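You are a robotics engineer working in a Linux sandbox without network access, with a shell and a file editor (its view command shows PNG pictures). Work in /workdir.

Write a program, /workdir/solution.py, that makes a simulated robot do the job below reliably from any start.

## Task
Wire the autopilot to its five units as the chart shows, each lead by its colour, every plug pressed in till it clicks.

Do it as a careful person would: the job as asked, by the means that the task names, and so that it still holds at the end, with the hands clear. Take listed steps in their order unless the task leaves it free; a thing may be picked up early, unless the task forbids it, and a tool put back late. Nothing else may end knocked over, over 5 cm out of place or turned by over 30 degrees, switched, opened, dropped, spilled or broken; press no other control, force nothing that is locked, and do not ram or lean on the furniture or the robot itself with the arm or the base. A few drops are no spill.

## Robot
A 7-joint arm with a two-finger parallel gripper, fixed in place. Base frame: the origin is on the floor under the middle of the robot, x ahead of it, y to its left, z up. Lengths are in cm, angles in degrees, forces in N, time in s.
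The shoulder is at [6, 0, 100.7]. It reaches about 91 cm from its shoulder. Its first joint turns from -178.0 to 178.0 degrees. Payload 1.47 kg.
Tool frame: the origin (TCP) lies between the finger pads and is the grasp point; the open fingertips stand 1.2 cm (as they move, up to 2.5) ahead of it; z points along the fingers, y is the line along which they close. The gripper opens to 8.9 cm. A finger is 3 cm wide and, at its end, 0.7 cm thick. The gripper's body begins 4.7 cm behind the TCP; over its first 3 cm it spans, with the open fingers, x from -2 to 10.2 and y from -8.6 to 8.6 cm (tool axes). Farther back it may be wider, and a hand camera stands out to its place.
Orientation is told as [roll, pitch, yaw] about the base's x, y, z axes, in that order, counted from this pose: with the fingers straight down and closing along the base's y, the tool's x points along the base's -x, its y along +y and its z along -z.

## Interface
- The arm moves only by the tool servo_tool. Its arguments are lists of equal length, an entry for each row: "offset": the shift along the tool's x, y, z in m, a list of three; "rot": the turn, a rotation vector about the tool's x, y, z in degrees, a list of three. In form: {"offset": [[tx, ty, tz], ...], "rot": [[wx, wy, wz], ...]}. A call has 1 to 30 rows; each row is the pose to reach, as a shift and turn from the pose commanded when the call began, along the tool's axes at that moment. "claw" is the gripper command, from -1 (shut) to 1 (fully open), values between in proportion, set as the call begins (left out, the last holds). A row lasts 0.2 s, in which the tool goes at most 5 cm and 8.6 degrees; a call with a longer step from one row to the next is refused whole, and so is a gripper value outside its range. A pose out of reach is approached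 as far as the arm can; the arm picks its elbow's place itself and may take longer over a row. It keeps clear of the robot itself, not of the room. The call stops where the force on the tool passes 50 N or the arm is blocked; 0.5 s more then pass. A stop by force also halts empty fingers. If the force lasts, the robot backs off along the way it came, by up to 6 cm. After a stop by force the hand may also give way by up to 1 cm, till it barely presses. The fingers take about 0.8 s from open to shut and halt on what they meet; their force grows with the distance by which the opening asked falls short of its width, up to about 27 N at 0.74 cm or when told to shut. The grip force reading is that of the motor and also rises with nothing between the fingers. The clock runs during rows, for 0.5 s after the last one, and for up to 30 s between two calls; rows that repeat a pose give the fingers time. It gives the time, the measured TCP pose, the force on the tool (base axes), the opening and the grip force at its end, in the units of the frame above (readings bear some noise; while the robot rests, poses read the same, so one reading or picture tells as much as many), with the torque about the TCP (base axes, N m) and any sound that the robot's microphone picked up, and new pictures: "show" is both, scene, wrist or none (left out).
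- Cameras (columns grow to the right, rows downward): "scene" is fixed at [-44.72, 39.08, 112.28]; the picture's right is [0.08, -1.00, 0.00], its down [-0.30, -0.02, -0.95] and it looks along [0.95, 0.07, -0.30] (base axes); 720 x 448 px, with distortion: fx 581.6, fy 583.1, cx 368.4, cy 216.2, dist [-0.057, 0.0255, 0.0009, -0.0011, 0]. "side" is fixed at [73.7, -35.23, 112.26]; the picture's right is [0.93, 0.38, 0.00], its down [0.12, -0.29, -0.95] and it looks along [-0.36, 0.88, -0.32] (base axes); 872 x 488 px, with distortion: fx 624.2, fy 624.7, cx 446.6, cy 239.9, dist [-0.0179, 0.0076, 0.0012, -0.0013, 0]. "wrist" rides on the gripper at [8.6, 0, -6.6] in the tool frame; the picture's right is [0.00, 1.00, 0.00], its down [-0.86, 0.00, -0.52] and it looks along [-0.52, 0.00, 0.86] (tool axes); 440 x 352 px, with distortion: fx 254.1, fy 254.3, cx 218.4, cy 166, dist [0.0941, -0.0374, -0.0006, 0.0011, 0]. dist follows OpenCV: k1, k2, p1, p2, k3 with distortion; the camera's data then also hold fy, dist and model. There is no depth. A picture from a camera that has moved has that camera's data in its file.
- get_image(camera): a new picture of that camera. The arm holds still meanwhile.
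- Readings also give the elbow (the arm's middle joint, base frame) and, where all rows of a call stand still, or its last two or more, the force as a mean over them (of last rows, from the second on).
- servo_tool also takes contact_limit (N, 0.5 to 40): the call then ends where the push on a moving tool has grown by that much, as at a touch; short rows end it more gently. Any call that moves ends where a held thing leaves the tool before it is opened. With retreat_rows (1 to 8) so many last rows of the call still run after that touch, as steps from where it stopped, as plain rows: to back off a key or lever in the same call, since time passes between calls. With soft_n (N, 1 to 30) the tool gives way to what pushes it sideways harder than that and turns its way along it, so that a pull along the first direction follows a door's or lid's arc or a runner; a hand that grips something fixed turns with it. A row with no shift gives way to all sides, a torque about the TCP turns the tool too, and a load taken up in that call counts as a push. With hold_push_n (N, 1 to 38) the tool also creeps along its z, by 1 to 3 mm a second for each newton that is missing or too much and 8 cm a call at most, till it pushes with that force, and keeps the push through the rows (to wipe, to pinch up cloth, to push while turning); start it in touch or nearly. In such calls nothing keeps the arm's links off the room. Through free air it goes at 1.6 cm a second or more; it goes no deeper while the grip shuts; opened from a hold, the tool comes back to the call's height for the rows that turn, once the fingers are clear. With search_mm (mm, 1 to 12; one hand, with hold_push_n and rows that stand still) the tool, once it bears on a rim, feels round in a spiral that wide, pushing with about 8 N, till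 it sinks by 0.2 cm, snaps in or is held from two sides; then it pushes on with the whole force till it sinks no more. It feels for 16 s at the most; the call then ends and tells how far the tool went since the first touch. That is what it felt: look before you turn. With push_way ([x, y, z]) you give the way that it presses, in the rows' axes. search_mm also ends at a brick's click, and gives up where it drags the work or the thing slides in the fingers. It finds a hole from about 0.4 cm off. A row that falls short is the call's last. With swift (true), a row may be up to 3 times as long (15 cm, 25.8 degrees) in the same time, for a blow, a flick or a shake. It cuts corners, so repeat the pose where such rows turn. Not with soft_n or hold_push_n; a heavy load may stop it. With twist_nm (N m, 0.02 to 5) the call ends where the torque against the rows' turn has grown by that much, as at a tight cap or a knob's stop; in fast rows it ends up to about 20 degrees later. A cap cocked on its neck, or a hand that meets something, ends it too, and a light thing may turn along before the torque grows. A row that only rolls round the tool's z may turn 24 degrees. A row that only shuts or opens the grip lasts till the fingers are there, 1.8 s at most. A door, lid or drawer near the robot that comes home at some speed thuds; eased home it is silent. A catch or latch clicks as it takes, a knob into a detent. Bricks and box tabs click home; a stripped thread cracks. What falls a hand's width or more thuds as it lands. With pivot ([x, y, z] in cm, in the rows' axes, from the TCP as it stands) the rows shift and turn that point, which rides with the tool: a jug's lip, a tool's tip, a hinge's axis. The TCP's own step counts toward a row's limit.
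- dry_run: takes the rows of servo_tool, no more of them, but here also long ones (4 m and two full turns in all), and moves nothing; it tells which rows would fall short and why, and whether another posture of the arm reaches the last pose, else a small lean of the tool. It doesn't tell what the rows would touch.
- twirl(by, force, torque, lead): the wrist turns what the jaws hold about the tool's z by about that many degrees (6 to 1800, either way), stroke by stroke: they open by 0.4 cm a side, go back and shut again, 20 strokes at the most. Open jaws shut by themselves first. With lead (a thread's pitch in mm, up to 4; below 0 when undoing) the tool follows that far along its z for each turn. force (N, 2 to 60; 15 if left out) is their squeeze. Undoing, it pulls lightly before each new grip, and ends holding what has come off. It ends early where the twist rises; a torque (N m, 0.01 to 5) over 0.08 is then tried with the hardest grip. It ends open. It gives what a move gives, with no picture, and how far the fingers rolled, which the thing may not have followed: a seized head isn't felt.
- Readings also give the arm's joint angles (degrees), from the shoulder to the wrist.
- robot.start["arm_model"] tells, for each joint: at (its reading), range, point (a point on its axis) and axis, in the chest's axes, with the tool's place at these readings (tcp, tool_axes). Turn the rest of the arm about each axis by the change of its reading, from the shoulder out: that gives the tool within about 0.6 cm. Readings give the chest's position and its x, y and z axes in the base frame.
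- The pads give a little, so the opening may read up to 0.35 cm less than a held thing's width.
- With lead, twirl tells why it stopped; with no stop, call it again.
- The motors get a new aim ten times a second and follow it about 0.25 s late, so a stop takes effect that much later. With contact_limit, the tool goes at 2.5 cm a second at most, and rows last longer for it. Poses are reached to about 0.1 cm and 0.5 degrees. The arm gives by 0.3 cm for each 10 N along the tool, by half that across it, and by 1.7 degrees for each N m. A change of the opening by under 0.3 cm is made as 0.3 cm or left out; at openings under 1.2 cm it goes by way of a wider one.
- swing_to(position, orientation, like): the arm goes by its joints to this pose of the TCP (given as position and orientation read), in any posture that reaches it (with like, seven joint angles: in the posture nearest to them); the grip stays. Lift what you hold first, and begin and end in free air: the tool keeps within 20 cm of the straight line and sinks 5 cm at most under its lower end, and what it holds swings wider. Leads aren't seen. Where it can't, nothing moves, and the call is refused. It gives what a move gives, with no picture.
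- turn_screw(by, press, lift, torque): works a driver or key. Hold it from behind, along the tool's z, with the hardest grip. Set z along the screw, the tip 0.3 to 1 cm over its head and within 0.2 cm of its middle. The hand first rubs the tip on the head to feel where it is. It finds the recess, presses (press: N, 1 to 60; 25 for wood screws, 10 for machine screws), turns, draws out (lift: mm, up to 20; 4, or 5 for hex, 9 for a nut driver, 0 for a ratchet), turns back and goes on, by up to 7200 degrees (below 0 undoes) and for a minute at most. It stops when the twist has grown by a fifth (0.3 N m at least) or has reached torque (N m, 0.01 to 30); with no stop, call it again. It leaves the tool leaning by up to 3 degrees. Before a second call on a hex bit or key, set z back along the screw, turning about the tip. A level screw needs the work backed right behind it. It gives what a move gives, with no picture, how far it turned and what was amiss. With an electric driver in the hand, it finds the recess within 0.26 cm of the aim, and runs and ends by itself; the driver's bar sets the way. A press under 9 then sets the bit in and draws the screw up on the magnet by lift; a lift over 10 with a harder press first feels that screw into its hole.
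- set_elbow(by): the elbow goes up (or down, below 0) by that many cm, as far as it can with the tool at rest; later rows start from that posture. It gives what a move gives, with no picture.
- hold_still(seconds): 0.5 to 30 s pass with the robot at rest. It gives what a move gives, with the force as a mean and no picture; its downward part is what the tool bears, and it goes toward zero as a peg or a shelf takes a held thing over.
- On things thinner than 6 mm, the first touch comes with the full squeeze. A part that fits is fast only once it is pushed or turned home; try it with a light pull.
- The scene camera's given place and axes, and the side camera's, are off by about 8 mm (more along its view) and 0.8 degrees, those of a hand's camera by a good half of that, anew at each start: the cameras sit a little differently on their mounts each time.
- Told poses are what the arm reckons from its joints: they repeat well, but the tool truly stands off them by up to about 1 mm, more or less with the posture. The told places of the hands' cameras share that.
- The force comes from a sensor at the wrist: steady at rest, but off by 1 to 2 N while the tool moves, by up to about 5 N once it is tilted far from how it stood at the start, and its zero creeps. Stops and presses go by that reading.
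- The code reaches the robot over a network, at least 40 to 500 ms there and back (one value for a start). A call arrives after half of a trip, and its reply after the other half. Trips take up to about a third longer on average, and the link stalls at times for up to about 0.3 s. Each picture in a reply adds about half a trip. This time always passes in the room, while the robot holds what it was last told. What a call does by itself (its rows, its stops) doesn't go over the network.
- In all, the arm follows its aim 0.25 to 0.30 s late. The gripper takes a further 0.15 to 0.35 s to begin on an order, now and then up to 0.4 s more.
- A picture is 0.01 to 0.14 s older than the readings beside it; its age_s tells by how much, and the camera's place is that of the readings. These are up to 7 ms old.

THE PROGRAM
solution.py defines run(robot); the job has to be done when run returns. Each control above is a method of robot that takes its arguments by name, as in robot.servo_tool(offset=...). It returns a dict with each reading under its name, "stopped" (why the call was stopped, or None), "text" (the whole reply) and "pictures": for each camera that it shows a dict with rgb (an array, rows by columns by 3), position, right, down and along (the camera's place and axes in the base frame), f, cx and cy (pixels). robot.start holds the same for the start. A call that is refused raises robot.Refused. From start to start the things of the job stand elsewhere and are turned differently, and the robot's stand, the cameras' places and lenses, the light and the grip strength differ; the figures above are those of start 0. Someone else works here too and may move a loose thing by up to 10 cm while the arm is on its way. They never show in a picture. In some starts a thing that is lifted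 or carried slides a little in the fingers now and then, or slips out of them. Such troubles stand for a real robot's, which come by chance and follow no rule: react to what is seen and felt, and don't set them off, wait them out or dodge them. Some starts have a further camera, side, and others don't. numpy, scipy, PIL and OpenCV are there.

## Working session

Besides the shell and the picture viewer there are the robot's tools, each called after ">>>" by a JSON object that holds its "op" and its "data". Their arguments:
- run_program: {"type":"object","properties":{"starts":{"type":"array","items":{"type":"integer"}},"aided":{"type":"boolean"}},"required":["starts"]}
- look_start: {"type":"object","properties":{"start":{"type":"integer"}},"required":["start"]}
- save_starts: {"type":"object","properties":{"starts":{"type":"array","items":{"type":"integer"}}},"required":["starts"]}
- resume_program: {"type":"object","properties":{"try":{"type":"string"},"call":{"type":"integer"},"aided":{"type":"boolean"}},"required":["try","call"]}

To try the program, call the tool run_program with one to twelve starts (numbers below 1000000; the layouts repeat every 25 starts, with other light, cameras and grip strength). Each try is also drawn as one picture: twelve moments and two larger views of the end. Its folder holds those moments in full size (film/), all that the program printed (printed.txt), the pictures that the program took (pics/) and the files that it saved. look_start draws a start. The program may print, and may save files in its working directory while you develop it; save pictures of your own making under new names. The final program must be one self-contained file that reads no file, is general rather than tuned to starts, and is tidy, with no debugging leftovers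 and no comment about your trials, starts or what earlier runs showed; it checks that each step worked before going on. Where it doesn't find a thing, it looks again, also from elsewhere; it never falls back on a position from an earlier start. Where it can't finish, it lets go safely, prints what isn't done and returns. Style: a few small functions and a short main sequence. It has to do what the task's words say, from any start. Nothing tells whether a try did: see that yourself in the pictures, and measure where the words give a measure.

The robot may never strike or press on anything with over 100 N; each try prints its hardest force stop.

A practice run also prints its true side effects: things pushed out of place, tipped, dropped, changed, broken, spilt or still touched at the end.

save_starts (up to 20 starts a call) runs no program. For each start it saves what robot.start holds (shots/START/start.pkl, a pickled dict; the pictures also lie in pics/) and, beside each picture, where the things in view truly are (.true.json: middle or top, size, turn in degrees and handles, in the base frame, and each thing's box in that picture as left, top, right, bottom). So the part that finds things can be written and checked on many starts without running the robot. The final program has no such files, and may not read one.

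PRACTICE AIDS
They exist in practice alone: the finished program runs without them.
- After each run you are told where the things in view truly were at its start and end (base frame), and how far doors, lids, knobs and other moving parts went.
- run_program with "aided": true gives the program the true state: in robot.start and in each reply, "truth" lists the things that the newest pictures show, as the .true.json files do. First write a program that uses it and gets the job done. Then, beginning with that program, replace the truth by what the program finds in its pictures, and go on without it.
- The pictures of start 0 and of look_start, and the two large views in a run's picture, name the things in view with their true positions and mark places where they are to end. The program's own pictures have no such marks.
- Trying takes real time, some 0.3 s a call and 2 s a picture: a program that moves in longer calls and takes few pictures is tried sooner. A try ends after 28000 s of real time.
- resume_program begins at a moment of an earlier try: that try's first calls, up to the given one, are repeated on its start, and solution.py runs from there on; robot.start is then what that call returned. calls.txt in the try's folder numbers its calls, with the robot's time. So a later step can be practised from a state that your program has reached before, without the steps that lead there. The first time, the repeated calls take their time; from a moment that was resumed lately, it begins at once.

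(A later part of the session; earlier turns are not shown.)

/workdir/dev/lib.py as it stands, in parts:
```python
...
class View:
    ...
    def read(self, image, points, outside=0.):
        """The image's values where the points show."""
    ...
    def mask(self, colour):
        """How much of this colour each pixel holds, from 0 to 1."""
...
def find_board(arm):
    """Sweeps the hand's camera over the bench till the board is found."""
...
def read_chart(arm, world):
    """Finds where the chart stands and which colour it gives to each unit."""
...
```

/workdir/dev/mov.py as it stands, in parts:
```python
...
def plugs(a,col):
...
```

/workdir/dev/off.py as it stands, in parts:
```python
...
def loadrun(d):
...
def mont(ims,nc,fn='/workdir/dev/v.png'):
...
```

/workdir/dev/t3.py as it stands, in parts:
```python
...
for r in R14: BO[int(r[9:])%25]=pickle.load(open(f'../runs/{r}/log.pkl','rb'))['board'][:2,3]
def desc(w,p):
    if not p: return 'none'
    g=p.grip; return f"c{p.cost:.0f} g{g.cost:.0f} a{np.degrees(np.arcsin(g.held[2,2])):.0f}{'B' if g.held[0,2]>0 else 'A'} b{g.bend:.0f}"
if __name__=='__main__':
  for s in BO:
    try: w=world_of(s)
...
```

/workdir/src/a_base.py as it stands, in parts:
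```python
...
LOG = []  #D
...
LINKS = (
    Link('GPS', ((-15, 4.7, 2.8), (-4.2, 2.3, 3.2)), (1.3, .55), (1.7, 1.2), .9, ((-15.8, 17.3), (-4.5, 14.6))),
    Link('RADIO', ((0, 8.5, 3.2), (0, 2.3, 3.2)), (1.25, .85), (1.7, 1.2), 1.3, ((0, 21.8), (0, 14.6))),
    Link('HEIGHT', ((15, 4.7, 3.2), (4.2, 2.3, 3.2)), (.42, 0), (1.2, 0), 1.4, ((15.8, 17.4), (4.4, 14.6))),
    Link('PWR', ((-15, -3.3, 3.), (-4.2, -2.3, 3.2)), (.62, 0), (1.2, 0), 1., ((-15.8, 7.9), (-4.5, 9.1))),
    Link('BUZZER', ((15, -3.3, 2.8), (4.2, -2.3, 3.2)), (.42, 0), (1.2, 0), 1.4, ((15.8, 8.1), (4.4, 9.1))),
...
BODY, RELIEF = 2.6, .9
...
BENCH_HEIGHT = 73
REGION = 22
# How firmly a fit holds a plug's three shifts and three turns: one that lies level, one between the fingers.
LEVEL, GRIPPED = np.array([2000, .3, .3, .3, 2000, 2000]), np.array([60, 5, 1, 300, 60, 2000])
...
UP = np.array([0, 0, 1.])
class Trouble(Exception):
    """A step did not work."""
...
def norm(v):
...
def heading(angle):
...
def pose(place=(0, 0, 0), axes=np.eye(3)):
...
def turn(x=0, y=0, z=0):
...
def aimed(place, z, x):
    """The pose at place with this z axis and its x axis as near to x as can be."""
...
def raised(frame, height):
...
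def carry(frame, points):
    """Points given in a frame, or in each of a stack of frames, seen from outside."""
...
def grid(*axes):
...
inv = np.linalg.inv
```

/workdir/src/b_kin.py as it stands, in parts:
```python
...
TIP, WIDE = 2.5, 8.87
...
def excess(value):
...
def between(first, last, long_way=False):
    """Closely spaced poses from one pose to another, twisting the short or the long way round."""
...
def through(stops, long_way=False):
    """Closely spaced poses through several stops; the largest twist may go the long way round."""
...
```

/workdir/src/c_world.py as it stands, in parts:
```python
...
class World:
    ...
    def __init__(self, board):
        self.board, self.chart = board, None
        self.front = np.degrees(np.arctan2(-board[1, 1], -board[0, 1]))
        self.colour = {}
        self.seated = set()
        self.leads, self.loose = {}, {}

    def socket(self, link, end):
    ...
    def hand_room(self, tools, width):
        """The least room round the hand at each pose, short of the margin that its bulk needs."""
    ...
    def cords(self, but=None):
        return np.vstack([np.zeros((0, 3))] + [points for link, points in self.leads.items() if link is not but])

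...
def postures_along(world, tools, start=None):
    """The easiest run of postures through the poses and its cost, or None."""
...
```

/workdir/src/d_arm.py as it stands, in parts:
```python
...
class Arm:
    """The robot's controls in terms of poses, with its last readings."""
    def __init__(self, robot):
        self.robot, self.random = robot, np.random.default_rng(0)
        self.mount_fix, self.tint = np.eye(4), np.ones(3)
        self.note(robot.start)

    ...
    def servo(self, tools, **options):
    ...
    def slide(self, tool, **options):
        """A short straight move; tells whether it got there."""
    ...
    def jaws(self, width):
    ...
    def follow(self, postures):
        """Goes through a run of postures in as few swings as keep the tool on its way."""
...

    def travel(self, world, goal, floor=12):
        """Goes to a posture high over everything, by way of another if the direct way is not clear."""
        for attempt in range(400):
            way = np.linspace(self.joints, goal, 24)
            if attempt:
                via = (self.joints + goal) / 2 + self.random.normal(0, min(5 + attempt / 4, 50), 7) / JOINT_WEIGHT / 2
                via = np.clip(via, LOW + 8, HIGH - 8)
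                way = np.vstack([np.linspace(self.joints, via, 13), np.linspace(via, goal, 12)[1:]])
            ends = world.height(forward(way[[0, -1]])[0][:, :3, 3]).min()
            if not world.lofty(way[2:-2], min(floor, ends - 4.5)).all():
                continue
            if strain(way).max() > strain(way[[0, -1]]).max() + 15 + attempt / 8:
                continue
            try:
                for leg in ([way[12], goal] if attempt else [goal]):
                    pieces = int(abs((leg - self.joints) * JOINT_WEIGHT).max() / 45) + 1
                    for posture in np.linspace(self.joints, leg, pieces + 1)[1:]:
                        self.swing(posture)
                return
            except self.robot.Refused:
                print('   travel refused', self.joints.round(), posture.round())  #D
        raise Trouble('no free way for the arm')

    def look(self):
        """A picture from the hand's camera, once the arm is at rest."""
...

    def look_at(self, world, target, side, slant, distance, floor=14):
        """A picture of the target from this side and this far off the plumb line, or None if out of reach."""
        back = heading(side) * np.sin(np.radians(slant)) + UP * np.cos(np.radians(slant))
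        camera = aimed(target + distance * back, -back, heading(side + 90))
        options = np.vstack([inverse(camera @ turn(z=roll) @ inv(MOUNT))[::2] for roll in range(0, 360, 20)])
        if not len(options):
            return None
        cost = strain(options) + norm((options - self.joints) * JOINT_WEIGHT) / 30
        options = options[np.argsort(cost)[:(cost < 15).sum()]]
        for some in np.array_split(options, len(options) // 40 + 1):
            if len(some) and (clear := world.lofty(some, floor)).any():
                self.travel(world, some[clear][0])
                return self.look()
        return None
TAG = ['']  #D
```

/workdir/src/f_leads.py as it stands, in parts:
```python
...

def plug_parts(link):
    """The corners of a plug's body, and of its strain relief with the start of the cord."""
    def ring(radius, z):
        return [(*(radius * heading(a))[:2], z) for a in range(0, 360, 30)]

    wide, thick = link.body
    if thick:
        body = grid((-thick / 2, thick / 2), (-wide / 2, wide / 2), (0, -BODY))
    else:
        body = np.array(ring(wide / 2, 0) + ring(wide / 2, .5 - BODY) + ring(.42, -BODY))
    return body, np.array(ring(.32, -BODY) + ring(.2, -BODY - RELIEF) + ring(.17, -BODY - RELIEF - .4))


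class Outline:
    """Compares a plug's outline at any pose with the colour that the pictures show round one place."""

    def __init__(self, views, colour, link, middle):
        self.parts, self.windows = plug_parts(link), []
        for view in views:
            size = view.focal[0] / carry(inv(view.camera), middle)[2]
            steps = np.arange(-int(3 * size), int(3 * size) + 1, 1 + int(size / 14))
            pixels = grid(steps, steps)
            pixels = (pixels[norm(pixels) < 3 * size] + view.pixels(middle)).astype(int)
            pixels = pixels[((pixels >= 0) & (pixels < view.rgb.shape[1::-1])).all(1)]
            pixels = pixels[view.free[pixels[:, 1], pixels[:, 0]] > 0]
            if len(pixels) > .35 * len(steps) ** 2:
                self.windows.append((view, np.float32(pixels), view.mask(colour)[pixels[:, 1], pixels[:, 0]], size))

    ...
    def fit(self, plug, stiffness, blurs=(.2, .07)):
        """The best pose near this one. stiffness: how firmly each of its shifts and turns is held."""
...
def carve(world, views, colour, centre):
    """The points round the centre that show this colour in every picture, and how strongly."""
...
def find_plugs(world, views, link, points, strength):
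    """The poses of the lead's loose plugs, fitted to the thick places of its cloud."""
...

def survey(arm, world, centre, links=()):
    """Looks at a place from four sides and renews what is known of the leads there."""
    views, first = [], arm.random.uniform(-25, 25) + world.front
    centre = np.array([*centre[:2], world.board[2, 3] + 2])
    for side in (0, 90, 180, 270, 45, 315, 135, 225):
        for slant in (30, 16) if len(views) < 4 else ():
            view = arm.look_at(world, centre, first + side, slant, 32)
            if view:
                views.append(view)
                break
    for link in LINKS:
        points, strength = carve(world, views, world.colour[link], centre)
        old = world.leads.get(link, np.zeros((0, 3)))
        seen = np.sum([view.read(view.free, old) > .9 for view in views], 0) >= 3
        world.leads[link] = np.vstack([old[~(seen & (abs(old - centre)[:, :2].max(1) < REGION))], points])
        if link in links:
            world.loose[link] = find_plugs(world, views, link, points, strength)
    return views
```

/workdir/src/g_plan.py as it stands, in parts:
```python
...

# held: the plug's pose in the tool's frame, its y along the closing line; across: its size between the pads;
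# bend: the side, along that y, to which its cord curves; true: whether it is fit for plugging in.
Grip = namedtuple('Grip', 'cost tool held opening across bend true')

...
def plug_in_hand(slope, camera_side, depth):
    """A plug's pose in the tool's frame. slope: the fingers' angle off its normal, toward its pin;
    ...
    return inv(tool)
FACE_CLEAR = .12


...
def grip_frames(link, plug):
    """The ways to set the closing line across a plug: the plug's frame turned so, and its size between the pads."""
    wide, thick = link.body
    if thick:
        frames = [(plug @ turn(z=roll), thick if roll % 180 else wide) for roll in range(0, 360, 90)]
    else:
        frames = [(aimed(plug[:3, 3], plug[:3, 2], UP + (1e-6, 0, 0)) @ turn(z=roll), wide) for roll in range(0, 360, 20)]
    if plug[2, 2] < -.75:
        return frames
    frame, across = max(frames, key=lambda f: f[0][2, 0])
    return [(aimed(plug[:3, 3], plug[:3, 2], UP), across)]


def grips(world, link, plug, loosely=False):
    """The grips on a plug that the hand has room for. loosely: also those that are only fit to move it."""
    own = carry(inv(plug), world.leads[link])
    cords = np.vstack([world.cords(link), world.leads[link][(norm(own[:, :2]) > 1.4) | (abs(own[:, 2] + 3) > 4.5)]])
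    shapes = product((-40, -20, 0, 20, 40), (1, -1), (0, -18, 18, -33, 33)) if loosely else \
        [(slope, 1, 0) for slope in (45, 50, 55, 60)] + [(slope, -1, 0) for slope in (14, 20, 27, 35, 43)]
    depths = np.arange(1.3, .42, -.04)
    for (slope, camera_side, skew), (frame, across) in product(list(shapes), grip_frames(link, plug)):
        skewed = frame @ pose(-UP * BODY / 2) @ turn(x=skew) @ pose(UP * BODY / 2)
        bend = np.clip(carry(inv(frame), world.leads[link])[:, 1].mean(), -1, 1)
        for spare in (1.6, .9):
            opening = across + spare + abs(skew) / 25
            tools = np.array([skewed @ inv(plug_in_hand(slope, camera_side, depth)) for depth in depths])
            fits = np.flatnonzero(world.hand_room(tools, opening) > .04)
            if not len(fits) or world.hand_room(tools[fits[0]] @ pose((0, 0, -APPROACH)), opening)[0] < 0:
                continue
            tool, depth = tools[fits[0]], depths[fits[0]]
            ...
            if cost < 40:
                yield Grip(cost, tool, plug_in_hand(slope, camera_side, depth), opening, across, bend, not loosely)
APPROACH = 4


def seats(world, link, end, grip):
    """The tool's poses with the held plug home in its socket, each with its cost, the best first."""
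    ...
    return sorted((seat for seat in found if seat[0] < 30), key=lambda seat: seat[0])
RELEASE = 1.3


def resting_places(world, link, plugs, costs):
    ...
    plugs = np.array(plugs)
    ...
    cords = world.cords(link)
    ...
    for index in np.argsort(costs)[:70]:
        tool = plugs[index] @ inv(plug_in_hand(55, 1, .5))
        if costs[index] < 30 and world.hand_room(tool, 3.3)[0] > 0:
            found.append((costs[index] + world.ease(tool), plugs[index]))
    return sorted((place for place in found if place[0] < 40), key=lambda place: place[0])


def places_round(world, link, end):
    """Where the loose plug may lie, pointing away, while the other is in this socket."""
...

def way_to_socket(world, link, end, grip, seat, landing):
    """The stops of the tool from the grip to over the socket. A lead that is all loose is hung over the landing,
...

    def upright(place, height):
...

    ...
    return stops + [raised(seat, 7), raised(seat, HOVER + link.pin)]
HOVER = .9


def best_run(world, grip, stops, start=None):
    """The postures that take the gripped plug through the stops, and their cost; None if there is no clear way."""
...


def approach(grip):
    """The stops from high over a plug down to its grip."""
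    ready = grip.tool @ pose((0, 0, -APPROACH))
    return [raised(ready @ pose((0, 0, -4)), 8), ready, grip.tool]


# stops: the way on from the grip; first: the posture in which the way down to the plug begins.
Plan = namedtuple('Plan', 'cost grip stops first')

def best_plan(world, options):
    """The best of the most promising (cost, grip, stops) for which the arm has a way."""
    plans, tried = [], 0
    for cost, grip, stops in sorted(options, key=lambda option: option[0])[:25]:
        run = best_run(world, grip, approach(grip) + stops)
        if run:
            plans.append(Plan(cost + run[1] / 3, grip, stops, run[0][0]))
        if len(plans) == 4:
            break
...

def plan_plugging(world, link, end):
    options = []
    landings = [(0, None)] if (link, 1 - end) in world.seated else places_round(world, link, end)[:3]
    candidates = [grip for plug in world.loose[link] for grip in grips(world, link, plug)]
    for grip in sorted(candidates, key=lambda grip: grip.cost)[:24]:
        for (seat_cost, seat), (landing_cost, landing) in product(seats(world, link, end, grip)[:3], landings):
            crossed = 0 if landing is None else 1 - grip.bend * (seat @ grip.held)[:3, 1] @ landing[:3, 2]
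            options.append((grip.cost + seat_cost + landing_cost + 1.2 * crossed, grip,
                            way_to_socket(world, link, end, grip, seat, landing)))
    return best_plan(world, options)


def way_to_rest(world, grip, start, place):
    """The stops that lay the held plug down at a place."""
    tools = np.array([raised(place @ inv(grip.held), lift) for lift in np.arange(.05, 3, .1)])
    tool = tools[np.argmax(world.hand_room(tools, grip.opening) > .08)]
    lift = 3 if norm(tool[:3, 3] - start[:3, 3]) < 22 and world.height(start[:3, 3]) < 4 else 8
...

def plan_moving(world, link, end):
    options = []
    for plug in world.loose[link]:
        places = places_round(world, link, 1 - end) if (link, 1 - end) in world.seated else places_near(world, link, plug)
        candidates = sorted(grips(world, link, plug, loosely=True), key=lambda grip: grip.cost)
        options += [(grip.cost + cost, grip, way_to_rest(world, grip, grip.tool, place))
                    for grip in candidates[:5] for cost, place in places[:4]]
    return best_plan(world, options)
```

```bash
cd /workdir && python3 - <<'E'
s=open('src/g_plan.py').read()
s=s.replace("FACE_CLEAR = .12\n","").replace("APPROACH = 4\n","").replace("RELEASE = 1.3\n","").replace("HOVER = .9\n","")
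s=s.replace('''# held: the plug's pose in the tool's frame, its y along the closing line; across: its size between the pads;
# bend: the side, along that y, to which its cord curves; true: whether it is fit for plugging in.
Grip = namedtuple('Grip', 'cost tool held opening across bend true')''','''# plug: its pose as it lies; held: its pose in the tool's frame once gripped, y along the closing line;
# across: its size between the pads; bend: the side, along that y, to which its cord curves.
Grip = namedtuple('Grip', 'cost plug tool held opening across bend')''')
s=s.replace('''    if plug[2, 2] < -.75:
        return frames
    frame, across = max(frames, key=lambda f: f[0][2, 0])
    return [(aimed(plug[:3, 3], plug[:3, 2], UP), across)]
''','''    return frames if plug[2, 2] < STANDING else [max(frames, key=lambda f: f[0][2, 0])]
''')
s=s.replace('''        skewed = frame @ pose(-UP * BODY / 2) @ turn(x=skew) @ pose(UP * BODY / 2)
''','''        level = frame if plug[2, 2] < STANDING else aimed(plug[:3, 3], plug[:3, 2], UP)
        skewed = level @ pose(-UP * BODY / 2) @ turn(x=skew) @ pose(UP * BODY / 2)
''')
s=s.replace("yield Grip(cost, tool, plug_in_hand(slope, camera_side, depth), opening, across, bend, not loosely)","yield Grip(cost, frame, tool, plug_in_hand(slope, camera_side, depth), opening, across, bend)")
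s=s.replace('''        tool = plugs[index] @ inv(plug_in_hand(55, 1, .5))
        if costs[index] < 30 and world.hand_room(tool, 3.3)[0] > 0:
            found.append((costs[index] + world.ease(tool), plugs[index]))
''','''        tools = [plugs[index] @ inv(plug_in_hand(slope, side, .5)) for slope, side in ((55, 1), (14, -1))]
        ease = [world.ease(tool) + 30 * excess(-world.hand_room(tool, 3.3)[0]) for tool in tools]
        found.append((costs[index] + min(min(ease) + 4, ease[0]), plugs[index]))
''')
i=s.index('def way_to_socket'); j=s.index('def best_run')
s=s[:i]+'''def upright(world, grip, seat, place, height):
    """The tool's pose with the held plug turned as for its socket, at this height over a place."""
    return pose((*place[:2], world.board[2, 3] + height), (seat @ grip.held)[:3, :3]) @ inv(grip.held)


def way_by_landing(world, link, grip, seat, landing):
    """The stops for a lead's first plug: the lead is hung over the landing, the other plug is set down there,
    and the lead is drawn out to the socket."""
    plug = seat @ grip.held
    over = landing[:3, 3] - 3 * grip.bend * plug[:3, 1] + 1.5 * plug[:3, 0]
    stops = [raised(grip.tool, 12), upright(world, grip, seat, over, 24), upright(world, grip, seat, over, 19)]
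    sweep = np.linspace(carry(landing, -3 * UP), plug[:3, 3] + 8 * UP, 20)
    cost = 1.2 * (1 - grip.bend * plug[:3, 1] @ landing[:3, 2]) + snagging(world, link, sweep)
    return cost, stops + [raised(seat, 8), raised(seat, HOVER + link.pin)]


def snagging(world, link, points):
    """How much of the other leads is near these points, which the lead's cord will sweep."""
    cords = world.cords(link)
    return (cKDTree(points).query(cords[world.height(cords) > 2.5])[0] < 1.2).sum() / 45


def ways_on_tether(world, link, end, grip, seat):
    """The stops for a lead's second plug, round the seated one in front, behind or above, each with its cost."""
    anchor, plug = world.socket(link, 1 - end) + (BODY + RELIEF) * UP, seat @ grip.held
    middle = ((grip.tool @ grip.held)[:3, 3] + plug[:3, 3]) / 2
    for aside, height, cost in ((8, 13, 0), (-6, 14, 3), (0, 19, 3)):
        via = middle + aside * heading(world.front)
        stops = [raised(grip.tool, height / 2), upright(world, grip, seat, via, height), raised(seat, height - 6)]
        tools = np.array(through([grip.tool] + stops))
        tails = carry(tools @ grip.held, [-UP * (BODY + RELIEF)])[:, 0]
        if norm(tails[len(tails) // 3:] - anchor).max() < TETHER:
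            cost += snagging(world, link, np.linspace(tails, anchor, 16).reshape(-1, 3))
            yield cost, stops + [raised(seat, HOVER + link.pin)]


'''+s[j:]
i=s.index('def plan_plugging'); j=s.index('def way_to_rest')
s=s[:i]+'''def plan_plugging(world, link, end):
    """The best way to bring one of the lead's loose plugs over a socket."""
    options, tethered = [], (link, 1 - end) in world.seated
    landings = [] if tethered else places_round(world, link, end)[:12:3]
    candidates = [grip for plug in world.loose[link] for grip in grips(world, link, plug)]
    for grip in sorted(candidates, key=lambda grip: grip.cost)[:16]:
        for seat_cost, seat in seats(world, link, end, grip)[:3]:
            ways = [(cost, stops, None) for cost, stops in ways_on_tether(world, link, end, grip, seat)] if tethered else []
            for landing_cost, landing in landings:
                cost, stops = way_by_landing(world, link, grip, seat, landing)
                ways.append((cost + landing_cost, stops, landing[:3, 3]))
            options += [Plan(grip.cost + seat_cost + cost, grip, stops, rest, None) for cost, stops, rest in ways]
    return best_plan(world, options)


'''+s[j:]
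s=s.replace('''# stops: the way on from the grip; first: the posture in which the way down to the plug begins.
Plan = namedtuple('Plan', 'cost grip stops first')''','''# stops: the way on from the grip; rest: where a loose plug will then lie; first: the posture to begin in.
Plan = namedtuple('Plan', 'cost grip stops rest first')''')
s=s.replace('''    """The best of the most promising (cost, grip, stops) for which the arm has a way."""
    plans, tried = [], 0
    for cost, grip, stops in sorted(options, key=lambda option: option[0])[:25]:
        run = best_run(world, grip, approach(grip) + stops)
        if run:
            plans.append(Plan(cost + run[1] / 3, grip, stops, run[0][0]))
''','''    """The best of the most promising plans for which the arm has a way."""
    plans = []
    for plan in sorted(options, key=lambda option: option.cost)[:40]:
        run = best_run(world, plan.grip, approach(plan.grip) + plan.stops)
        if run:
            plans.append(plan._replace(cost=plan.cost + run[1] / 3, first=run[0][0]))
''')
s=s.replace("[(grip.cost + cost, grip, way_to_rest(world, grip, grip.tool, place))\n","[Plan(grip.cost + cost, grip, way_to_rest(world, grip, grip.tool, place), place[:3, 3], None)\n")
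s=s.replace("def plan_moving(world, link, end):\n","def plan_moving(world, link, end):\n    \"\"\"The best way to lay one of the lead's loose plugs where it is easier to grip.\"\"\"\n")
s=s.replace('''    return [raised(ready @ pose((0, 0, -4)), 8), ready, grip.tool]''','''    return [raised(ready @ pose((0, 0, -3)), 11), ready, grip.tool]''')
open('src/g_plan.py','w').write(s)

s=open('src/a_base.py').read()
s=s.replace("REGION = 22\n","""REGION = 22  # half the width of what one survey takes in
FACE_CLEAR = .12  # how far the pads stay behind a plug's face
APPROACH, HOVER = 4, .9  # the last straight way to a plug, and of a pin to its socket
RELEASE = 1.3  # how far the jaws open to let go
TETHER = 20  # how far apart a lead's strain reliefs may get
STANDING = -.75  # a plug whose pin points down more steeply than this stands
""")
open('src/a_base.py','w').write(s)

s=open('src/f_leads.py').read()
s=s.replace('''def plug_parts(link):''','''def plug_parts(link, across):''').replace('''        body = grid((-thick / 2, thick / 2), (-wide / 2, wide / 2), (0, -BODY))''','''        body = grid((-.5, .5), (-.5, .5), (0, -1)) * (wide + thick - across, across, BODY)''')
s=s.replace("def __init__(self, views, colour, link, middle):\n        self.parts, self.windows = plug_parts(link), []","def __init__(self, views, colour, link, middle, across=None):\n        self.parts, self.windows = plug_parts(link, across or link.body[0]), []")
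i=s.index('def survey(')
s=s[:i]+'''def survey(arm, world, centre):
    """Looks at a place from four sides and renews what is known of the leads there."""
    def unseen(points):
        inside = abs(points - centre)[:, :2].max(1) < REGION - 1
        return ~inside | (np.sum([view.read(view.free, points) > .9 for view in views], 0) < 3)

    views, first = [], arm.random.uniform(-25, 25) + world.front
    centre = np.array([*centre[:2], world.board[2, 3] + 2])
    for side in (0, 90, 180, 270, 45, 315, 135, 225):
        for slant in (30, 16) if len(views) < 4 else ():
            view = arm.look_at(world, centre, first + side, slant, 33)
            if view:
                views.append(view)
                break
    if len(views) < 3:
        return views
    for link in LINKS:
        points, strength = carve(world, views, world.colour[link], centre)
        world.leads[link] = np.vstack([world.leads[link][unseen(world.leads[link])], points])
        found = find_plugs(world, views, link, points, strength)
        kept = [plug for plug in world.loose[link] if unseen(carry(plug, [3 * UP, -5 * UP])).any()
                and all(norm(plug[:3, 3] - other[:3, 3]) > 1.5 for other in found)]
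        world.loose[link] = (found + kept)[:2]
    return views
'''
open('src/f_leads.py','w').write(s)
s=open('src/c_world.py').read()
s=s.replace("        self.leads, self.loose = {}, {}\n","        self.leads = {link: np.zeros((0, 3)) for link in LINKS}\n        self.loose = {link: [] for link in LINKS}\n        self.expected = {}\n")
s=s.replace("np.vstack([np.zeros((0, 3))] + [points for link, points in self.leads.items() if link is not but])","np.vstack([points for link, points in self.leads.items() if link is not but])")
open('src/c_world.py','w').write(s)
s=open('src/d_arm.py').read()
s=s.replace("def travel(self, world, goal, floor=12)","def travel(self, world, goal, floor=16)").replace("distance, floor=14)","distance, floor=17)")
s=s.replace("        self.mount_fix, self.tint = np.eye(4), np.ones(3)\n","        self.mount_fix, self.tint, self.grip = np.eye(4), np.ones(3), None\n")
open('src/d_arm.py','w').write(s)
E
cat > src/h_act.py <<'E'


# ---------------------------------------------------------------- handling the plugs

def go_through(arm, world, stops, grip=None):
    """Takes the tool through the stops from where it is."""
    run = best_run(world, grip, [arm.aim] + stops, arm.joints) if grip else \
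        postures_along(world, through([arm.aim] + stops), arm.joints)
    if not run:
        raise Trouble('no way for the arm')
    arm.follow(run[0])


def holding(arm, link):
    """Whether the jaws' opening is that of the plug."""
    return any(abs(arm.width - size) < .25 for size in link.body if size)


def take(arm, world, link, plan):
    """Comes down on a plug, looks once more, grips it, and returns the grip as it turned out."""
    grip = plan.grip
    arm.travel(world, plan.first)
    arm.jaws(grip.opening)
    go_through(arm, world, approach(grip)[1:2])
    TAG[0] = 'ready'  #D
    outline = Outline([arm.look()], world.colour[link], link, carry(grip.plug, -UP * BODY / 2), grip.across)
    plug = outline.fit(grip.plug, LEVEL) if outline.windows else grip.plug
    match = outline.match(plug) if outline.windows else 0
    print('   ready', round(match, 2), (inv(grip.plug) @ plug)[:3, 3], off(plug, link, world))  #D
    if match < .55 or norm(plug[:3, 3] - grip.plug[:3, 3]) > 1:
        raise Trouble('the plug is not where it was seen')
    tool = plug @ inv(grip.plug) @ grip.tool
    arm.slide(tool @ pose((0, 0, 1 - APPROACH)))
    arm.slide(tool, contact_limit=6)
    if norm(arm.tool[:3, 3] - tool[:3, 3]) > .5:
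        raise Trouble('something is in the way of the fingers')
    arm.jaws(0)
    arm.grip = grip._replace(tool=arm.aim, held=inv(arm.tool) @ tool @ grip.held)
    TAG[0] = 'grip'; arm.look()  #D
    print('   grip', arm.width, (inv(tool) @ arm.tool)[:3, 3], off(arm.tool @ arm.grip.held, link, world))  #D
    if abs(arm.width - grip.across) > .25:
        raise Trouble('the grip missed the plug')


def let_go(arm, world):
    """Opens the jaws a little and draws the hand back and up, feeling for a cord that has caught on it."""
    arm.jaws(min(max(arm.width, 1.2) + RELEASE, 4))
    arm.grip = None
    arm.slide(arm.aim @ pose((0, 0, -APPROACH)), contact_limit=6)
    rise(arm, world)


def rise(arm, world):
    """Takes the empty hand up over the cords and opens it."""
    for attempt in range(6):
        short = 22 - world.height(carry(arm.aim, TIP * UP))
        if short < 2:
            break
        back = -arm.aim[:3, 2] * (1, 1, 0) * .5
        aside = arm.aim[:3, 1] * (0, 3, -3)[attempt % 3]
        ways = [pose(UP * short + back * short * share + aside) @ arm.aim for share in (1, .4, 0, -.5)]
        runs = [(postures_along(world, between(arm.aim, tool), arm.joints), tool) for tool in ways
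                if world.hand_room(tool, arm.width)[0] > 1]
        runs = [(run[1] + 3 * index, run[0]) for index, (run, _) in enumerate(runs) if run]
        if runs:
            arm.follow(min(runs, key=lambda run: run[0])[1])
        else:
            arm.slide(pose(UP * min(short, 6) + aside) @ arm.aim, contact_limit=6)
    arm.jaws(WIDE)


def press_home(arm, world, link, end):
    """Lowers the held plug onto its socket, feels for the hole and presses till it clicks."""
    for reach in (4, 9):
        seat = aimed(world.socket(link, end), -UP, (arm.aim @ arm.grip.held)[:3, 0]) @ inv(arm.grip.held)
        arm.servo([raised(seat, link.pin + HOVER)] * 3)
        TAG[0] = 'hover'; arm.look()  #D
        print('   hover', arm.width, off(arm.tool @ arm.grip.held, link, world))  #D
        arm.slide(raised(seat, link.pin + .2), contact_limit=4)
        reply = arm.servo([arm.aim] * 2, hold_push_n=28, search_mm=reach, push_way=(-arm.aim[2, :3]).tolist())
        plug = arm.tool @ arm.grip.held
        print('   press', reply.get('heard'), plug[:3, 3] - world.socket(link, end), np.degrees(np.arccos(-plug[2, 2])).round(1), reply.get('mean force'), reply.get('the tool went since the first touch'), str(reply['stopped'])[:50])  #D
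        if 'snap' in str(reply.get('heard')):
            world.seated.add((link, end))
            return
        if not holding(arm, link):
            break
        arm.slide(raised(arm.aim, link.pin + HOVER))
    raise Trouble('the plug did not click')


def put_down(arm, world, link, end):
    """Lays the held plug on a free part of the table."""
    tethered = (link, 1 - end) in world.seated
    places = places_round(world, link, 1 - end if tethered else end)
    for _, place in places[:12]:
        stops = way_to_rest(world, arm.grip, arm.aim, place)
        run = best_run(world, arm.grip, [arm.aim] + stops, arm.joints)
        if run:
            arm.follow(run[0])
            world.expected[link] = place[:3, 3]
            return


def locate(arm, world, link):
    """Looks for the lead's loose plugs: where they should be, where its cord shows, then all over the table."""
    places = [world.expected.get(link), None] + list(carry(world.board, [(-30, 4, 0), (30, 4, 0), (0, 6, 0), (-32, 18, 0), (32, 18, 0)]))
    for place in places:
        if world.loose[link]:
            return
        if place is None:
            low = world.leads[link][world.height(world.leads[link]) < 4]
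            place = np.median(low, 0) if len(low) > 100 else None
        if place is not None:
            TAG[0] = 'locate'  #D
            survey(arm, world, place)
    if not world.loose[link]:
        raise Trouble('no loose plug was found')


def plug_in(arm, world, link, end, may_move):
    """One try at a socket. A plug that cannot be gripped well is first moved, if that is allowed."""
    locate(arm, world, link)
    plan = plan_plugging(world, link, end)
    moving = plan_moving(world, link, end) if plan is None or may_move and plan.cost > 25 else None
    print(world.colour[link], end, 'plan', desc(world, plan), 'move', desc(world, moving), 't', arm.reply['clock'])  #D
    plan = moving if moving and (plan is None or moving.cost < plan.cost - 10) else plan
    world.loose[link] = []
    if plan is None:
        raise Trouble('the plug is out of reach')
    world.expected[link] = plan.grip.plug[:3, 3]
    take(arm, world, link, plan)
    world.leads[link] = np.zeros((0, 3))
    if plan.rest is not None:
        world.expected[link] = plan.rest
    go_through(arm, world, plan.stops, arm.grip)
    if not holding(arm, link):
        raise Trouble('the plug slipped out')
    if plan is not moving:
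        press_home(arm, world, link, end)
    let_go(arm, world)


def recover(arm, world, link, end):
    """After a step that failed: lays down what is held and takes the hand clear."""
    try:
        if arm.grip and holding(arm, link) and world.height((arm.tool @ arm.grip.held)[:3, 3]) > 2.5:
            put_down(arm, world, link, end)
    except Trouble:
        pass
    let_go(arm, world)


def connect(arm, world, link):
    """Plugs in both ends of a lead, the unit's first."""
    for end in (0, 1):
        for attempt in range(7):
            if (link, end) in world.seated:
                break
            try:
                plug_in(arm, world, link, end, attempt % 3 < 2)
            except Trouble as trouble:
                print('  TROUBLE', trouble, 't', arm.reply['clock'])  #D
                world.loose[link] = []
                recover(arm, world, link, end)
        else:
            return
    TAG[0] = 'done'  #D
    survey(arm, world, (world.socket(link, 0) + world.socket(link, 1)) / 2)


def next_link(world, waiting):
    """The back row goes first, as the hand leans over the front row; in it, the middle lead if it is easy."""
    back = [link for link in waiting if link.sockets[1][1] > 0]
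    if len(back) < 2:
        return (back or waiting)[0]
    plans = {link: plan_plugging(world, link, 0) for link in back}
    return min(back, key=lambda link: (plans[link].cost if plans[link] else 60) + 4 * abs(link.sockets[1][0]))


def run(robot):
    arm = Arm(robot)
    try:  #D
        work(arm)  #D
    finally:  #D
        w = DBG[0]; pickle.dump(dict(log=LOG, board=w.board, chart=w.chart, fix=arm.mount_fix, tint=arm.tint), open('log.pkl', 'wb'))  #D
def work(arm):  #D
    world = find_board(arm)
    DBG.append(world)  #D
    read_chart(arm, world)
    TAG[0] = 'first'  #D
    for x in (28, -28):
        survey(arm, world, carry(world.board, (x, 4, 0)))
    waiting = list(LINKS)
    while waiting:
        link = next_link(world, waiting)
        waiting.remove(link)
        connect(arm, world, link)
    print('seated', len(world.seated), 't', arm.reply['clock'])
DBG = []  #D
def desc(w, p):  #D
    if not p: return 'none'  #D
    g = p.grip; loc = lambda x: carry(inv(w.board), x).round().astype(int)[:2]  #D
    return f"c{p.cost:.0f} g{g.cost:.0f} a{np.degrees(np.arcsin(g.held[2,2])):.0f}{'B' if g.held[0,2]>0 else 'A'} b{g.bend:.0f} w{g.across} at{loc(g.plug[:3,3])} dip{-np.degrees(np.arcsin(g.plug[2,2])):.0f} roll{np.degrees(np.arcsin(g.plug[2,1])):.0f}" + (f" rest{loc(p.rest)}" if p.rest is not None else '')  #D
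def off(plug, link, w):  #D
    T = [t for t in LOG[-1]['truth'] or [] if t['name'] == w.colour[link] + ' plug']  #D
    if not T: return ''  #D
    m = carry(plug, -UP * (BODY - link.pin) / 2); t = min(T, key=lambda t: norm(m - t['centre']))  #D
    return f"true{plug[:3,:3].T @ (t['centre'] - m)} tilt {t['tilt']} vs {np.degrees(np.arccos(-plug[2,2])):.0f}"  #D
E
python3 build.py; cd dev; sed -i 's/^def desc(w,p):/def desc0(w,p):/' t3.py; sed -i 's/for s in BO:/for s in (8,15,24):/' t3.py; python3 t3.py
```

```text
8 13 y: none L[-24  11]7 MOVE c7 g2 a-0A b-1 w1.7 at[-26  13] dip-0 roll0 rest[-22  13] | b: c16 g5 a43A b-1 w1.7 at[-25   2] dip-0 roll0 rest[-32   9] L[-32   9]0 | g: c5 g2 a14A b-1 w1.2 at[26  9] dip-0 roll-0 rest[33  6] L[33  6]0 | r: c10 g2 a14A b1 w1.2 at[-25  -3] dip-0 roll0 rest[-33  -2] L[-33  -2]0 | w: c5 g2 a14A b-1 w1.2 at[27  0] dip-0 roll-0 rest[33 -2] L[33 -2]0
15 13 y: none L[-24  11]7 MOVE none | b: c14 g3 a45B b-1 w1.7 at[-25   2] dip-0 roll0 rest[-31  12] L[-32   9]0 | g: none L[33  3]0 MOVE c5 g1 a-20B b1 w1.2 at[28  6] dip-0 roll-0 rest[24  2] | r: c9 g2 a14A b1 w1.2 at[-22  -4] dip-0 roll0 rest[-33  -2] L[-33  -2]0 | w: c5 g2 a14A b-1 w1.2 at[27 -4] dip-0 roll-0 rest[33 -2] L[33 -2]0
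24 15 y: c30 g5 a35A b-1 w1.7 at[-27  12] dip-0 roll0 rest[23 15] L[23 15]5 MOVE c3 g0 a-0B b-1 w1.7 at[-27  12] dip-0 roll0 rest[-29  14] | b: c12 g1 a60B b1 w1.7 at[-24   6] dip-0 roll0 rest[-33   6] L[-33   6]0 | g: c5 g2 a14A b-1 w1.2 at[29  9] dip-0 roll-0 rest[33  6] L[33  6]0 | r: c10 g1 a60B b1 w1.2 at[-22  -2] dip-0 roll0 rest[-33  -2] L[-33  -2]0 | w: c6 g2 a14A b-1 w1.2 at[27 -1] dip-0 roll-0 rest[33 -2] L[33 -2]1
```

>>> {"op": "run_program", "data": {"starts": [113], "aided": true}}

```text
start 113: the program ran to its end; ended at 1850 s after 1026 calls; force stops 0; side effects: none; picture: runs/015_start113/film.png
truly, at the start (base frame, cm): red lead middle [8.0, 38.8, 73.3]; red plug middle [14.2, 32.2, 73.6], turned -123.0 degrees; red plug middle [16.6, 35.9, 73.6], turned -123.0 degrees; blue lead middle [16.3, 45.4, 73.3]; blue plug middle [22.1, 38.5, 73.6], turned -126.0 degrees; blue plug middle [24.6, 42.1, 73.6], turned -126.0 degrees; yellow lead middle [21.1, 54.3, 73.3]; yellow plug middle [26.4, 46.8, 73.6], turned -130.0 degrees; yellow plug middle [29.3, 50.2, 73.6], turned -130.0 degrees; green lead middle [67.4, -1.3, 73.3]; green plug middle [58.8, 2.0, 73.6], turned 56.0 degrees; green plug middle [61.3, 5.6, 73.6], turned 56.0 degrees; white lead middle [57.8, -5.6, 73.3]; white plug middle [50.2, -0.3, 73.6], turned 42.0 degrees; white plug middle [53.5, 2.6, 73.6], turned 42.0 degrees; wiring chart middle [56.3, 37.2, 87.5], turned -51.0 degrees
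truly, at the end (base frame, cm): red lead middle [28.3, 24.1, 79.0]; red plug middle [33.9, 21.4, 77.0], turned 38.0 degrees; red plug middle [25.5, 28.4, 76.8], turned 78.0 degrees; blue lead middle [32.0, 40.0, 75.8]; blue plug middle [23.0, 48.6, 73.9], turned 56.0 degrees; blue plug middle [31.2, 34.0, 76.7], turned 134.0 degrees; yellow lead middle [42.5, 27.5, 82.8]; yellow plug middle [44.5, 26.1, 76.9], turned 135.0 degrees; yellow plug middle [40.1, 21.7, 76.9], turned -45.0 degrees; green lead middle [49.1, 18.8, 82.0]; green plug middle [43.1, 18.7, 76.8], turned -83.0 degrees; green plug middle [52.4, 12.8, 76.8], turned 173.0 degrees; white lead middle [40.3, 11.8, 79.5]; white plug middle [46.8, 7.1, 76.4], turned 168.0 degrees; white plug middle [39.8, 15.5, 76.8], turned 46.0 degrees; wiring chart middle [56.3, 37.2, 87.5], turned -51.0 degrees
c30 g18 a60B b-1 w1.7 at[-33   6] dip0 roll-0 move c16 g15 a20B b-1 w1.7 at[-33   6] dip0 roll-0 rest[-32   9] t 1393.5
   ready 0.92 [ 0.   -0.02 -0.06] true[0.19 0.03 0.26] tilt 90 vs 90
   grip 1.73 [ 0.06 -0.01 -0.04] true[ 0.09 -0.06  0.22] tilt 90 vs 90
red 0 plan c13 g4 a60B b1 w1.2 at[-26  -4] dip-0 roll0 rest[-33  -2] move none t 1432.5
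   ready 0.95 [ 0.    0.   -0.02] true[-0.01  0.03  0.13] tilt 90 vs 90
   grip 1.2 [ 0.    0.02 -0.04] true[-0.01  0.03  0.13] tilt 90 vs 90
   hover 1.15 true[0.09 0.04 0.05] tilt 1 vs 0
   press snap [ 0.14 -0.07  0.11] 6.3 [-0.09, -1.58, 11.51] [-0.12, 0.14, -0.98] stopped in row 2: it sank and bears again, or is h
red 1 plan c23 g3 a20A b-0 w1.2 at[-27  -5] dip13 roll-0 move none t 1510.8
   ready 0.96 [ 0.   -0.01 -0.04] true[0.04 0.   0.19] tilt 77 vs 77
   grip 1.13 [ 0.01  0.03 -0.04] true[ 0.01 -0.04  0.06] tilt 79 vs 77
   hover 1.13 true[0.07 0.01 0.09] tilt 1 vs 0
   press snap [-0.08  0.06  0.1 ] 3.1 [0.93, -4.84, 14.47] [0.03, -0.12, -0.81] stopped in row 2: it sank and bears again, or is h
white 0 plan c10 g2 a14A b1 w1.2 at[22 -6] dip0 roll-0 rest[33 -2] move none t 1596.1
   ready 0.95 [ 0.   -0.    0.08] true[-0.01  0.06  0.17] tilt 90 vs 90
   grip 1.2 [-0.04 -0.03  0.04] true[-0.01  0.06  0.17] tilt 90 vs 90
   hover 1.15 true[-0.05  0.08  0.15] tilt 2 vs 0
   press snap [0.02 0.16 0.02] 7.9 [1.19, -5.6, 17.21] [0.01, -0.07, -1.42] stopped in row 2: it sank and bears again, or is h
white 1 plan c9 g4 a14A b1 w1.2 at[33  6] dip0 roll0 move none t 1672.7
   ready 0.85 [-0.   -0.05  0.08] true[-0.01  0.05 -0.02] tilt 90 vs 90
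   grip 1.13 [0.05 0.01 0.02] true[-0.01  0.05 -0.02] tilt 90 vs 90
   hover 1.13 true[-0.09 -0.05 -0.01] tilt 0 vs 0
   press None [-0.03  0.05  0.15] 5.1 [0.56, -5.56, 14.53] [-0.06, -0.11, -1.02] stopped in row 2: it sank and bears again, or is h
   hover 1.13 true[ 0.01 -0.   -0.01] tilt 3 vs 0
   press None [-0.03  0.04  0.15] 5.4 [0.64, -4.41, 13.96] [-0.07, -0.21, -0.99] stopped in row 2: it sank and bears again, or is h
  TROUBLE the plug did not click t 1725.2
white 1 plan c6 g2 a45B b1 w1.2 at[32 -2] dip8 roll0 move none t 1766.9
   ready 0.96 [ 0.   -0.04  0.03] true[-0.11  0.06  0.03] tilt 81 vs 82
   grip 1.15 [-0.01 -0.03  0.  ] true[-0.11  0.06  0.03] tilt 81 vs 82
   hover 1.15 true[-0.18 -0.03  0.07] tilt 1 vs 0
   press snap [-0.05  0.05 -0.03] 4.5 [-0.57, -3.38, 13.25] [0.03, -0.11, -1.2] stopped in row 2: it sank and bears again, or is h
seated 9 t 1849.0
```

```bash
cd /workdir; cut -c1-190 runs/015_start113/printed.txt | head -48; ls runs/015_start113/pics | wc -l; du -sh runs/015_start113; df -h /workdir | tail -1
```

```text
board 8 0.11 [128.41 126.19 105.91] [38.51 20.07 73.01]
yellow 0 plan c27 g9 a60B b1 w1.7 at[-27  15] dip-0 roll0 rest[-23  15] move c8 g7 a-0B b-1 w1.7 at[-27  10] dip-0 roll0 rest[-29  13] t 88.4
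   ready 0.87 [-0.   -0.   -0.33] true[-0.01  0.06  0.38] tilt 90 vs 90
   grip 1.73 [ 0.01 -0.03 -0.01] true[-0.01  0.06  0.38] tilt 90 vs 90
yellow 0 plan c30 g11 a55B b-1 w1.7 at[-29  13] dip-0 roll0 rest[-23  15] move c14 g13 a20B b-1 w1.7 at[-29  13] dip-0 roll0 rest[-29  13] t 157.7
   ready 0.9 [-0.    0.05 -0.02] true[-0.01 -0.03  0.04] tilt 90 vs 90
   grip 1.73 [ 0.03 -0.01 -0.03] true[-0.01 -0.02  0.04] tilt 88 vs 90
yellow 0 plan c28 g8 a55B b-1 w1.7 at[-29  13] dip-0 roll0 rest[-23  15] move none t 217.3
   ready 0.95 [0.   0.02 0.04] true[-0.01 -0.01  0.05] tilt 90 vs 90
   grip 1.68 [-0.    0.02  0.  ] true[-0.01 -0.01  0.05] tilt 90 vs 90
   hover 1.73 true[-0.    0.05  0.07] tilt 0 vs 0
   press snap [0.06 0.01 0.04] 3.2 [-1.35, -2.8, 11.76] [-0.06, -0.06, -1.04] stopped in row 2: it sank and bears again, or is h
yellow 1 plan none move none t 369.0
  TROUBLE the plug is out of reach t 369.0
yellow 1 plan none move c23 g13 a-40B b1 w1.2 at[-5 13] dip-6 roll-2 rest[-23  15] t 403.0
   ready 0.69 [ 0.    0.02 -3.33] true[-0.15  0.13  3.6 ] tilt 90 vs 96
  TROUBLE the plug is not where it was seen t 416.6
yellow 1 plan none move c31 g23 a-20A b1 w1.2 at[-5 13] dip-2 roll2 rest[-23  15] t 445.3
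   ready 0.95 [0.   0.05 0.03] true[-0.1   0.02  0.14] tilt 90 vs 92
   grip 1.25 [-0.05 -0.06 -0.03] true[-0.12  0.01  0.71] tilt 89 vs 92
yellow 1 plan none move c23 g14 a-20B b0 w1.7 at[-21  14] dip-0 roll-0 rest[-23  15] t 508.1
   ready 0.73 [ 0.   -0.02 -0.97] true[-0.01 -0.04  1.18] tilt 90 vs 90
   grip 1.73 [-0.01 -0.02 -0.02] true[-0.01 -0.04  1.17] tilt 90 vs 90
yellow 1 plan c44 g14 a20A b0 w1.7 at[-20  14] dip-0 roll-0 move c21 g13 a20B b0 w1.7 at[-20  14] dip-0 roll-0 rest[-23  15] t 563.8
   ready 0.96 [-0.   -0.   -0.06] true[-0.01 -0.02  0.22] tilt 90 vs 90
   grip 1.73 [-0.06 -0.01 -0.04] true[-0.01 -0.02  0.22] tilt 90 vs 90
yellow 1 plan c32 g16 a45B b-0 w1.7 at[-22  14] dip-0 roll-0 move none t 619.1
   ready 0.97 [ 0.   -0.01 -0.02] true[-0.01 -0.01  0.17] tilt 90 vs 90
   grip 1.73 [-0.06 -0.01  0.  ] true[-0.01 -0.01  0.17] tilt 90 vs 90
   hover 1.73 true[0.03 0.02 0.17] tilt 1 vs 0
   press snap [0.12 0.18 0.1 ] 7.5 [-1.78, -2.82, 14.43] [-0.11, -0.07, -1.28] stopped in row 2: it sank and bears again, or is h
green 0 plan c6 g2 a14A b-1 w1.2 at[26  6] dip-0 roll-0 rest[33  6] move none t 705.6
   ready 0.94 [ 0.   -0.04 -0.26] true[-0.01  0.04  0.47] tilt 90 vs 90
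   grip 1.2 [ 0.05  0.02 -0.02] true[-0.01  0.04  0.47] tilt 90 vs 90
   hover 1.2 true[0.05 0.05 0.47] tilt 2 vs 0
   press snap [-0.05  0.18  0.33] 6.3 [-0.13, -5.33, 15.84] [-0.02, -0.13, -1.32] stopped in row 2: it sank and bears again, or is h
green 1 plan c9 g4 a50B b0 w1.2 at[30  7] dip-0 roll0 move none t 784.6
   ready 0.98 [ 0.   -0.03 -0.03] true[-0.01  0.05  0.17] tilt 90 vs 90
   grip 1.13 [-0.01  0.06 -0.03] true[-0.01  0.05  0.17] tilt 90 vs 90
   hover 1.13 true[0.   0.07 0.2 ] tilt 1 vs 0
   press snap [-0.1   0.23  0.08] 7.4 [-1.92, -2.65, 13.46] [0.13, -0.1, -1.43] stopped in row 2: it sank and bears again, or is h
blue 0 plan c30 g4 a60B b1 w1.7 at[-25   6] dip-0 roll0 rest[-32   9] move c5 g4 a20B b1 w1.7 at[-25   6] dip-0 roll0 rest[-29   6] t 864.8
   ready 0.96 [-0.   -0.04  0.12] true[-0.01  0.    0.04] tilt 90 vs 90
   grip 1.68 [-0.01  0.03 -0.01] true[-0.01  0.08  0.1 ] tilt 90 vs 90
blue 0 plan c41 g10 a60B b1 w1.7 at[-29   6] dip-0 roll0 rest[-31  12] move c10 g10 a-0B b1 w1.7 at[-29   6] dip-0 roll0 rest[-29   6] t 930.1
   ready 0.9 [-0.   -0.01 -0.22] true[-0.01  0.    0.29] tilt 90 vs 90
   grip 1.68 [-0.   -0.01 -0.01] true[-0.01  0.    0.29] tilt 90 vs 90
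blue 0 plan c43 g9 a60B b1 w1.7 at[-29   6] dip-0 roll-0 rest[-32   9] move none t 994.5
386
128M	runs/015_start113
/dev/vda        252G  2.1G   80G   3% /
```

View /workdir/runs/015_start113/film.png

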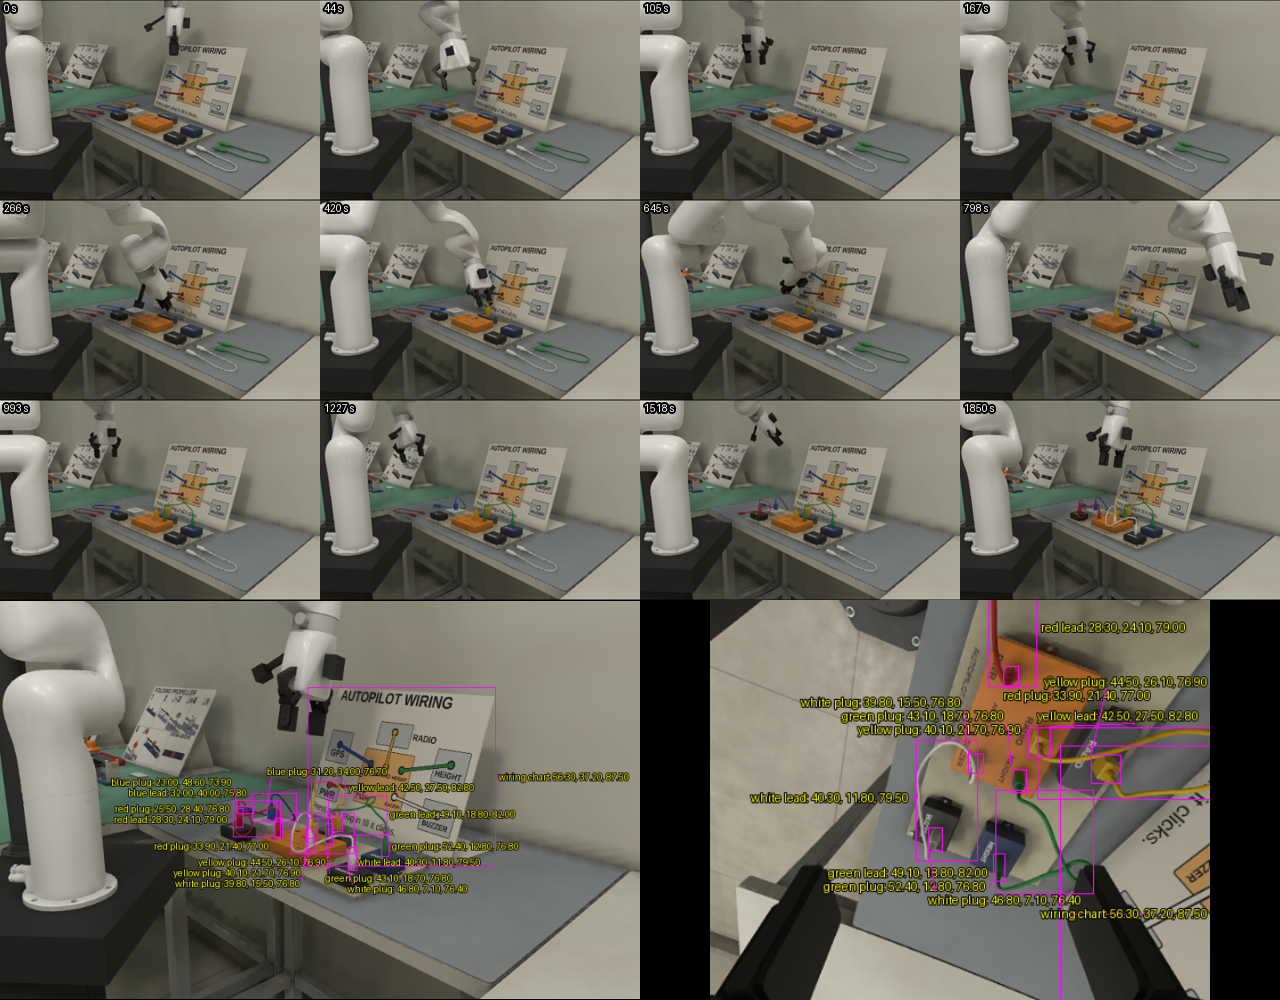

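```bash
cd /workdir/dev && sed -i 's/    w=World(D\[.board.\]); w.chart=D.get(.chart.)/&/' off.py && python3 -c "
from off import *
a,w,V=loadrun('015_start113')
R=[v for v in V if v.tag=='ready']; ims=[]
for i,c in ((0,'yellow'),(3,'yellow'),(5,'yellow'),(8,'green')):
    v=R[i]; ims.append(v.rgb); m=(v.mask(c)*255).astype(np.uint8); m=np.dstack([m,m,m]); m[v.free==0,2]=120; ims.append(m)
H=[v for v in V if v.tag=='hover']; ims+=[H[i].rgb for i in (0,2,-3,-1)]
mont(ims,4)
"; cut -c1-150 ../runs/015_start113/printed.txt | sed -n 49,70p | grep -v '^   [rg]'
```

```text
   hover 1.73 true[0.05 0.07 0.13] tilt 2 vs 0
   press snap [0.07 0.05 0.15] 5.1 [-1.11, -2.98, 11.34] [-0.17, -0.15, -0.85] stopped in row 2: it sank and bears again, or is h
blue 1 plan c58 g13 a20A b-0 w1.7 at[-25   9] dip0 roll-0 move c13 g12 a-0B b-0 w1.7 at[-25   9] dip0 roll-0 rest[-33   6] t 1080.7
blue 1 plan c24 g15 a60B b-1 w1.7 at[-33   6] dip0 roll0 move none t 1139.5
  TROUBLE the grip missed the plug t 1161.8
blue 1 plan c46 g21 a60B b-1 w1.7 at[-33   6] dip0 roll-0 move none t 1189.8
  TROUBLE the grip missed the plug t 1212.4
blue 1 plan c25 g16 a60B b-1 w1.7 at[-33   6] dip0 roll-0 move c14 g13 a20B b-1 w1.7 at[-33   6] dip0 roll-0 rest[-32   9] t 1241.3
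  TROUBLE the grip missed the plug t 1264.3
blue 1 plan c28 g18 a60B b-1 w1.7 at[-33   6] dip-0 roll0 move c16 g15 a20B b-1 w1.7 at[-33   6] dip-0 roll0 rest[-32   9] t 1293.1
```

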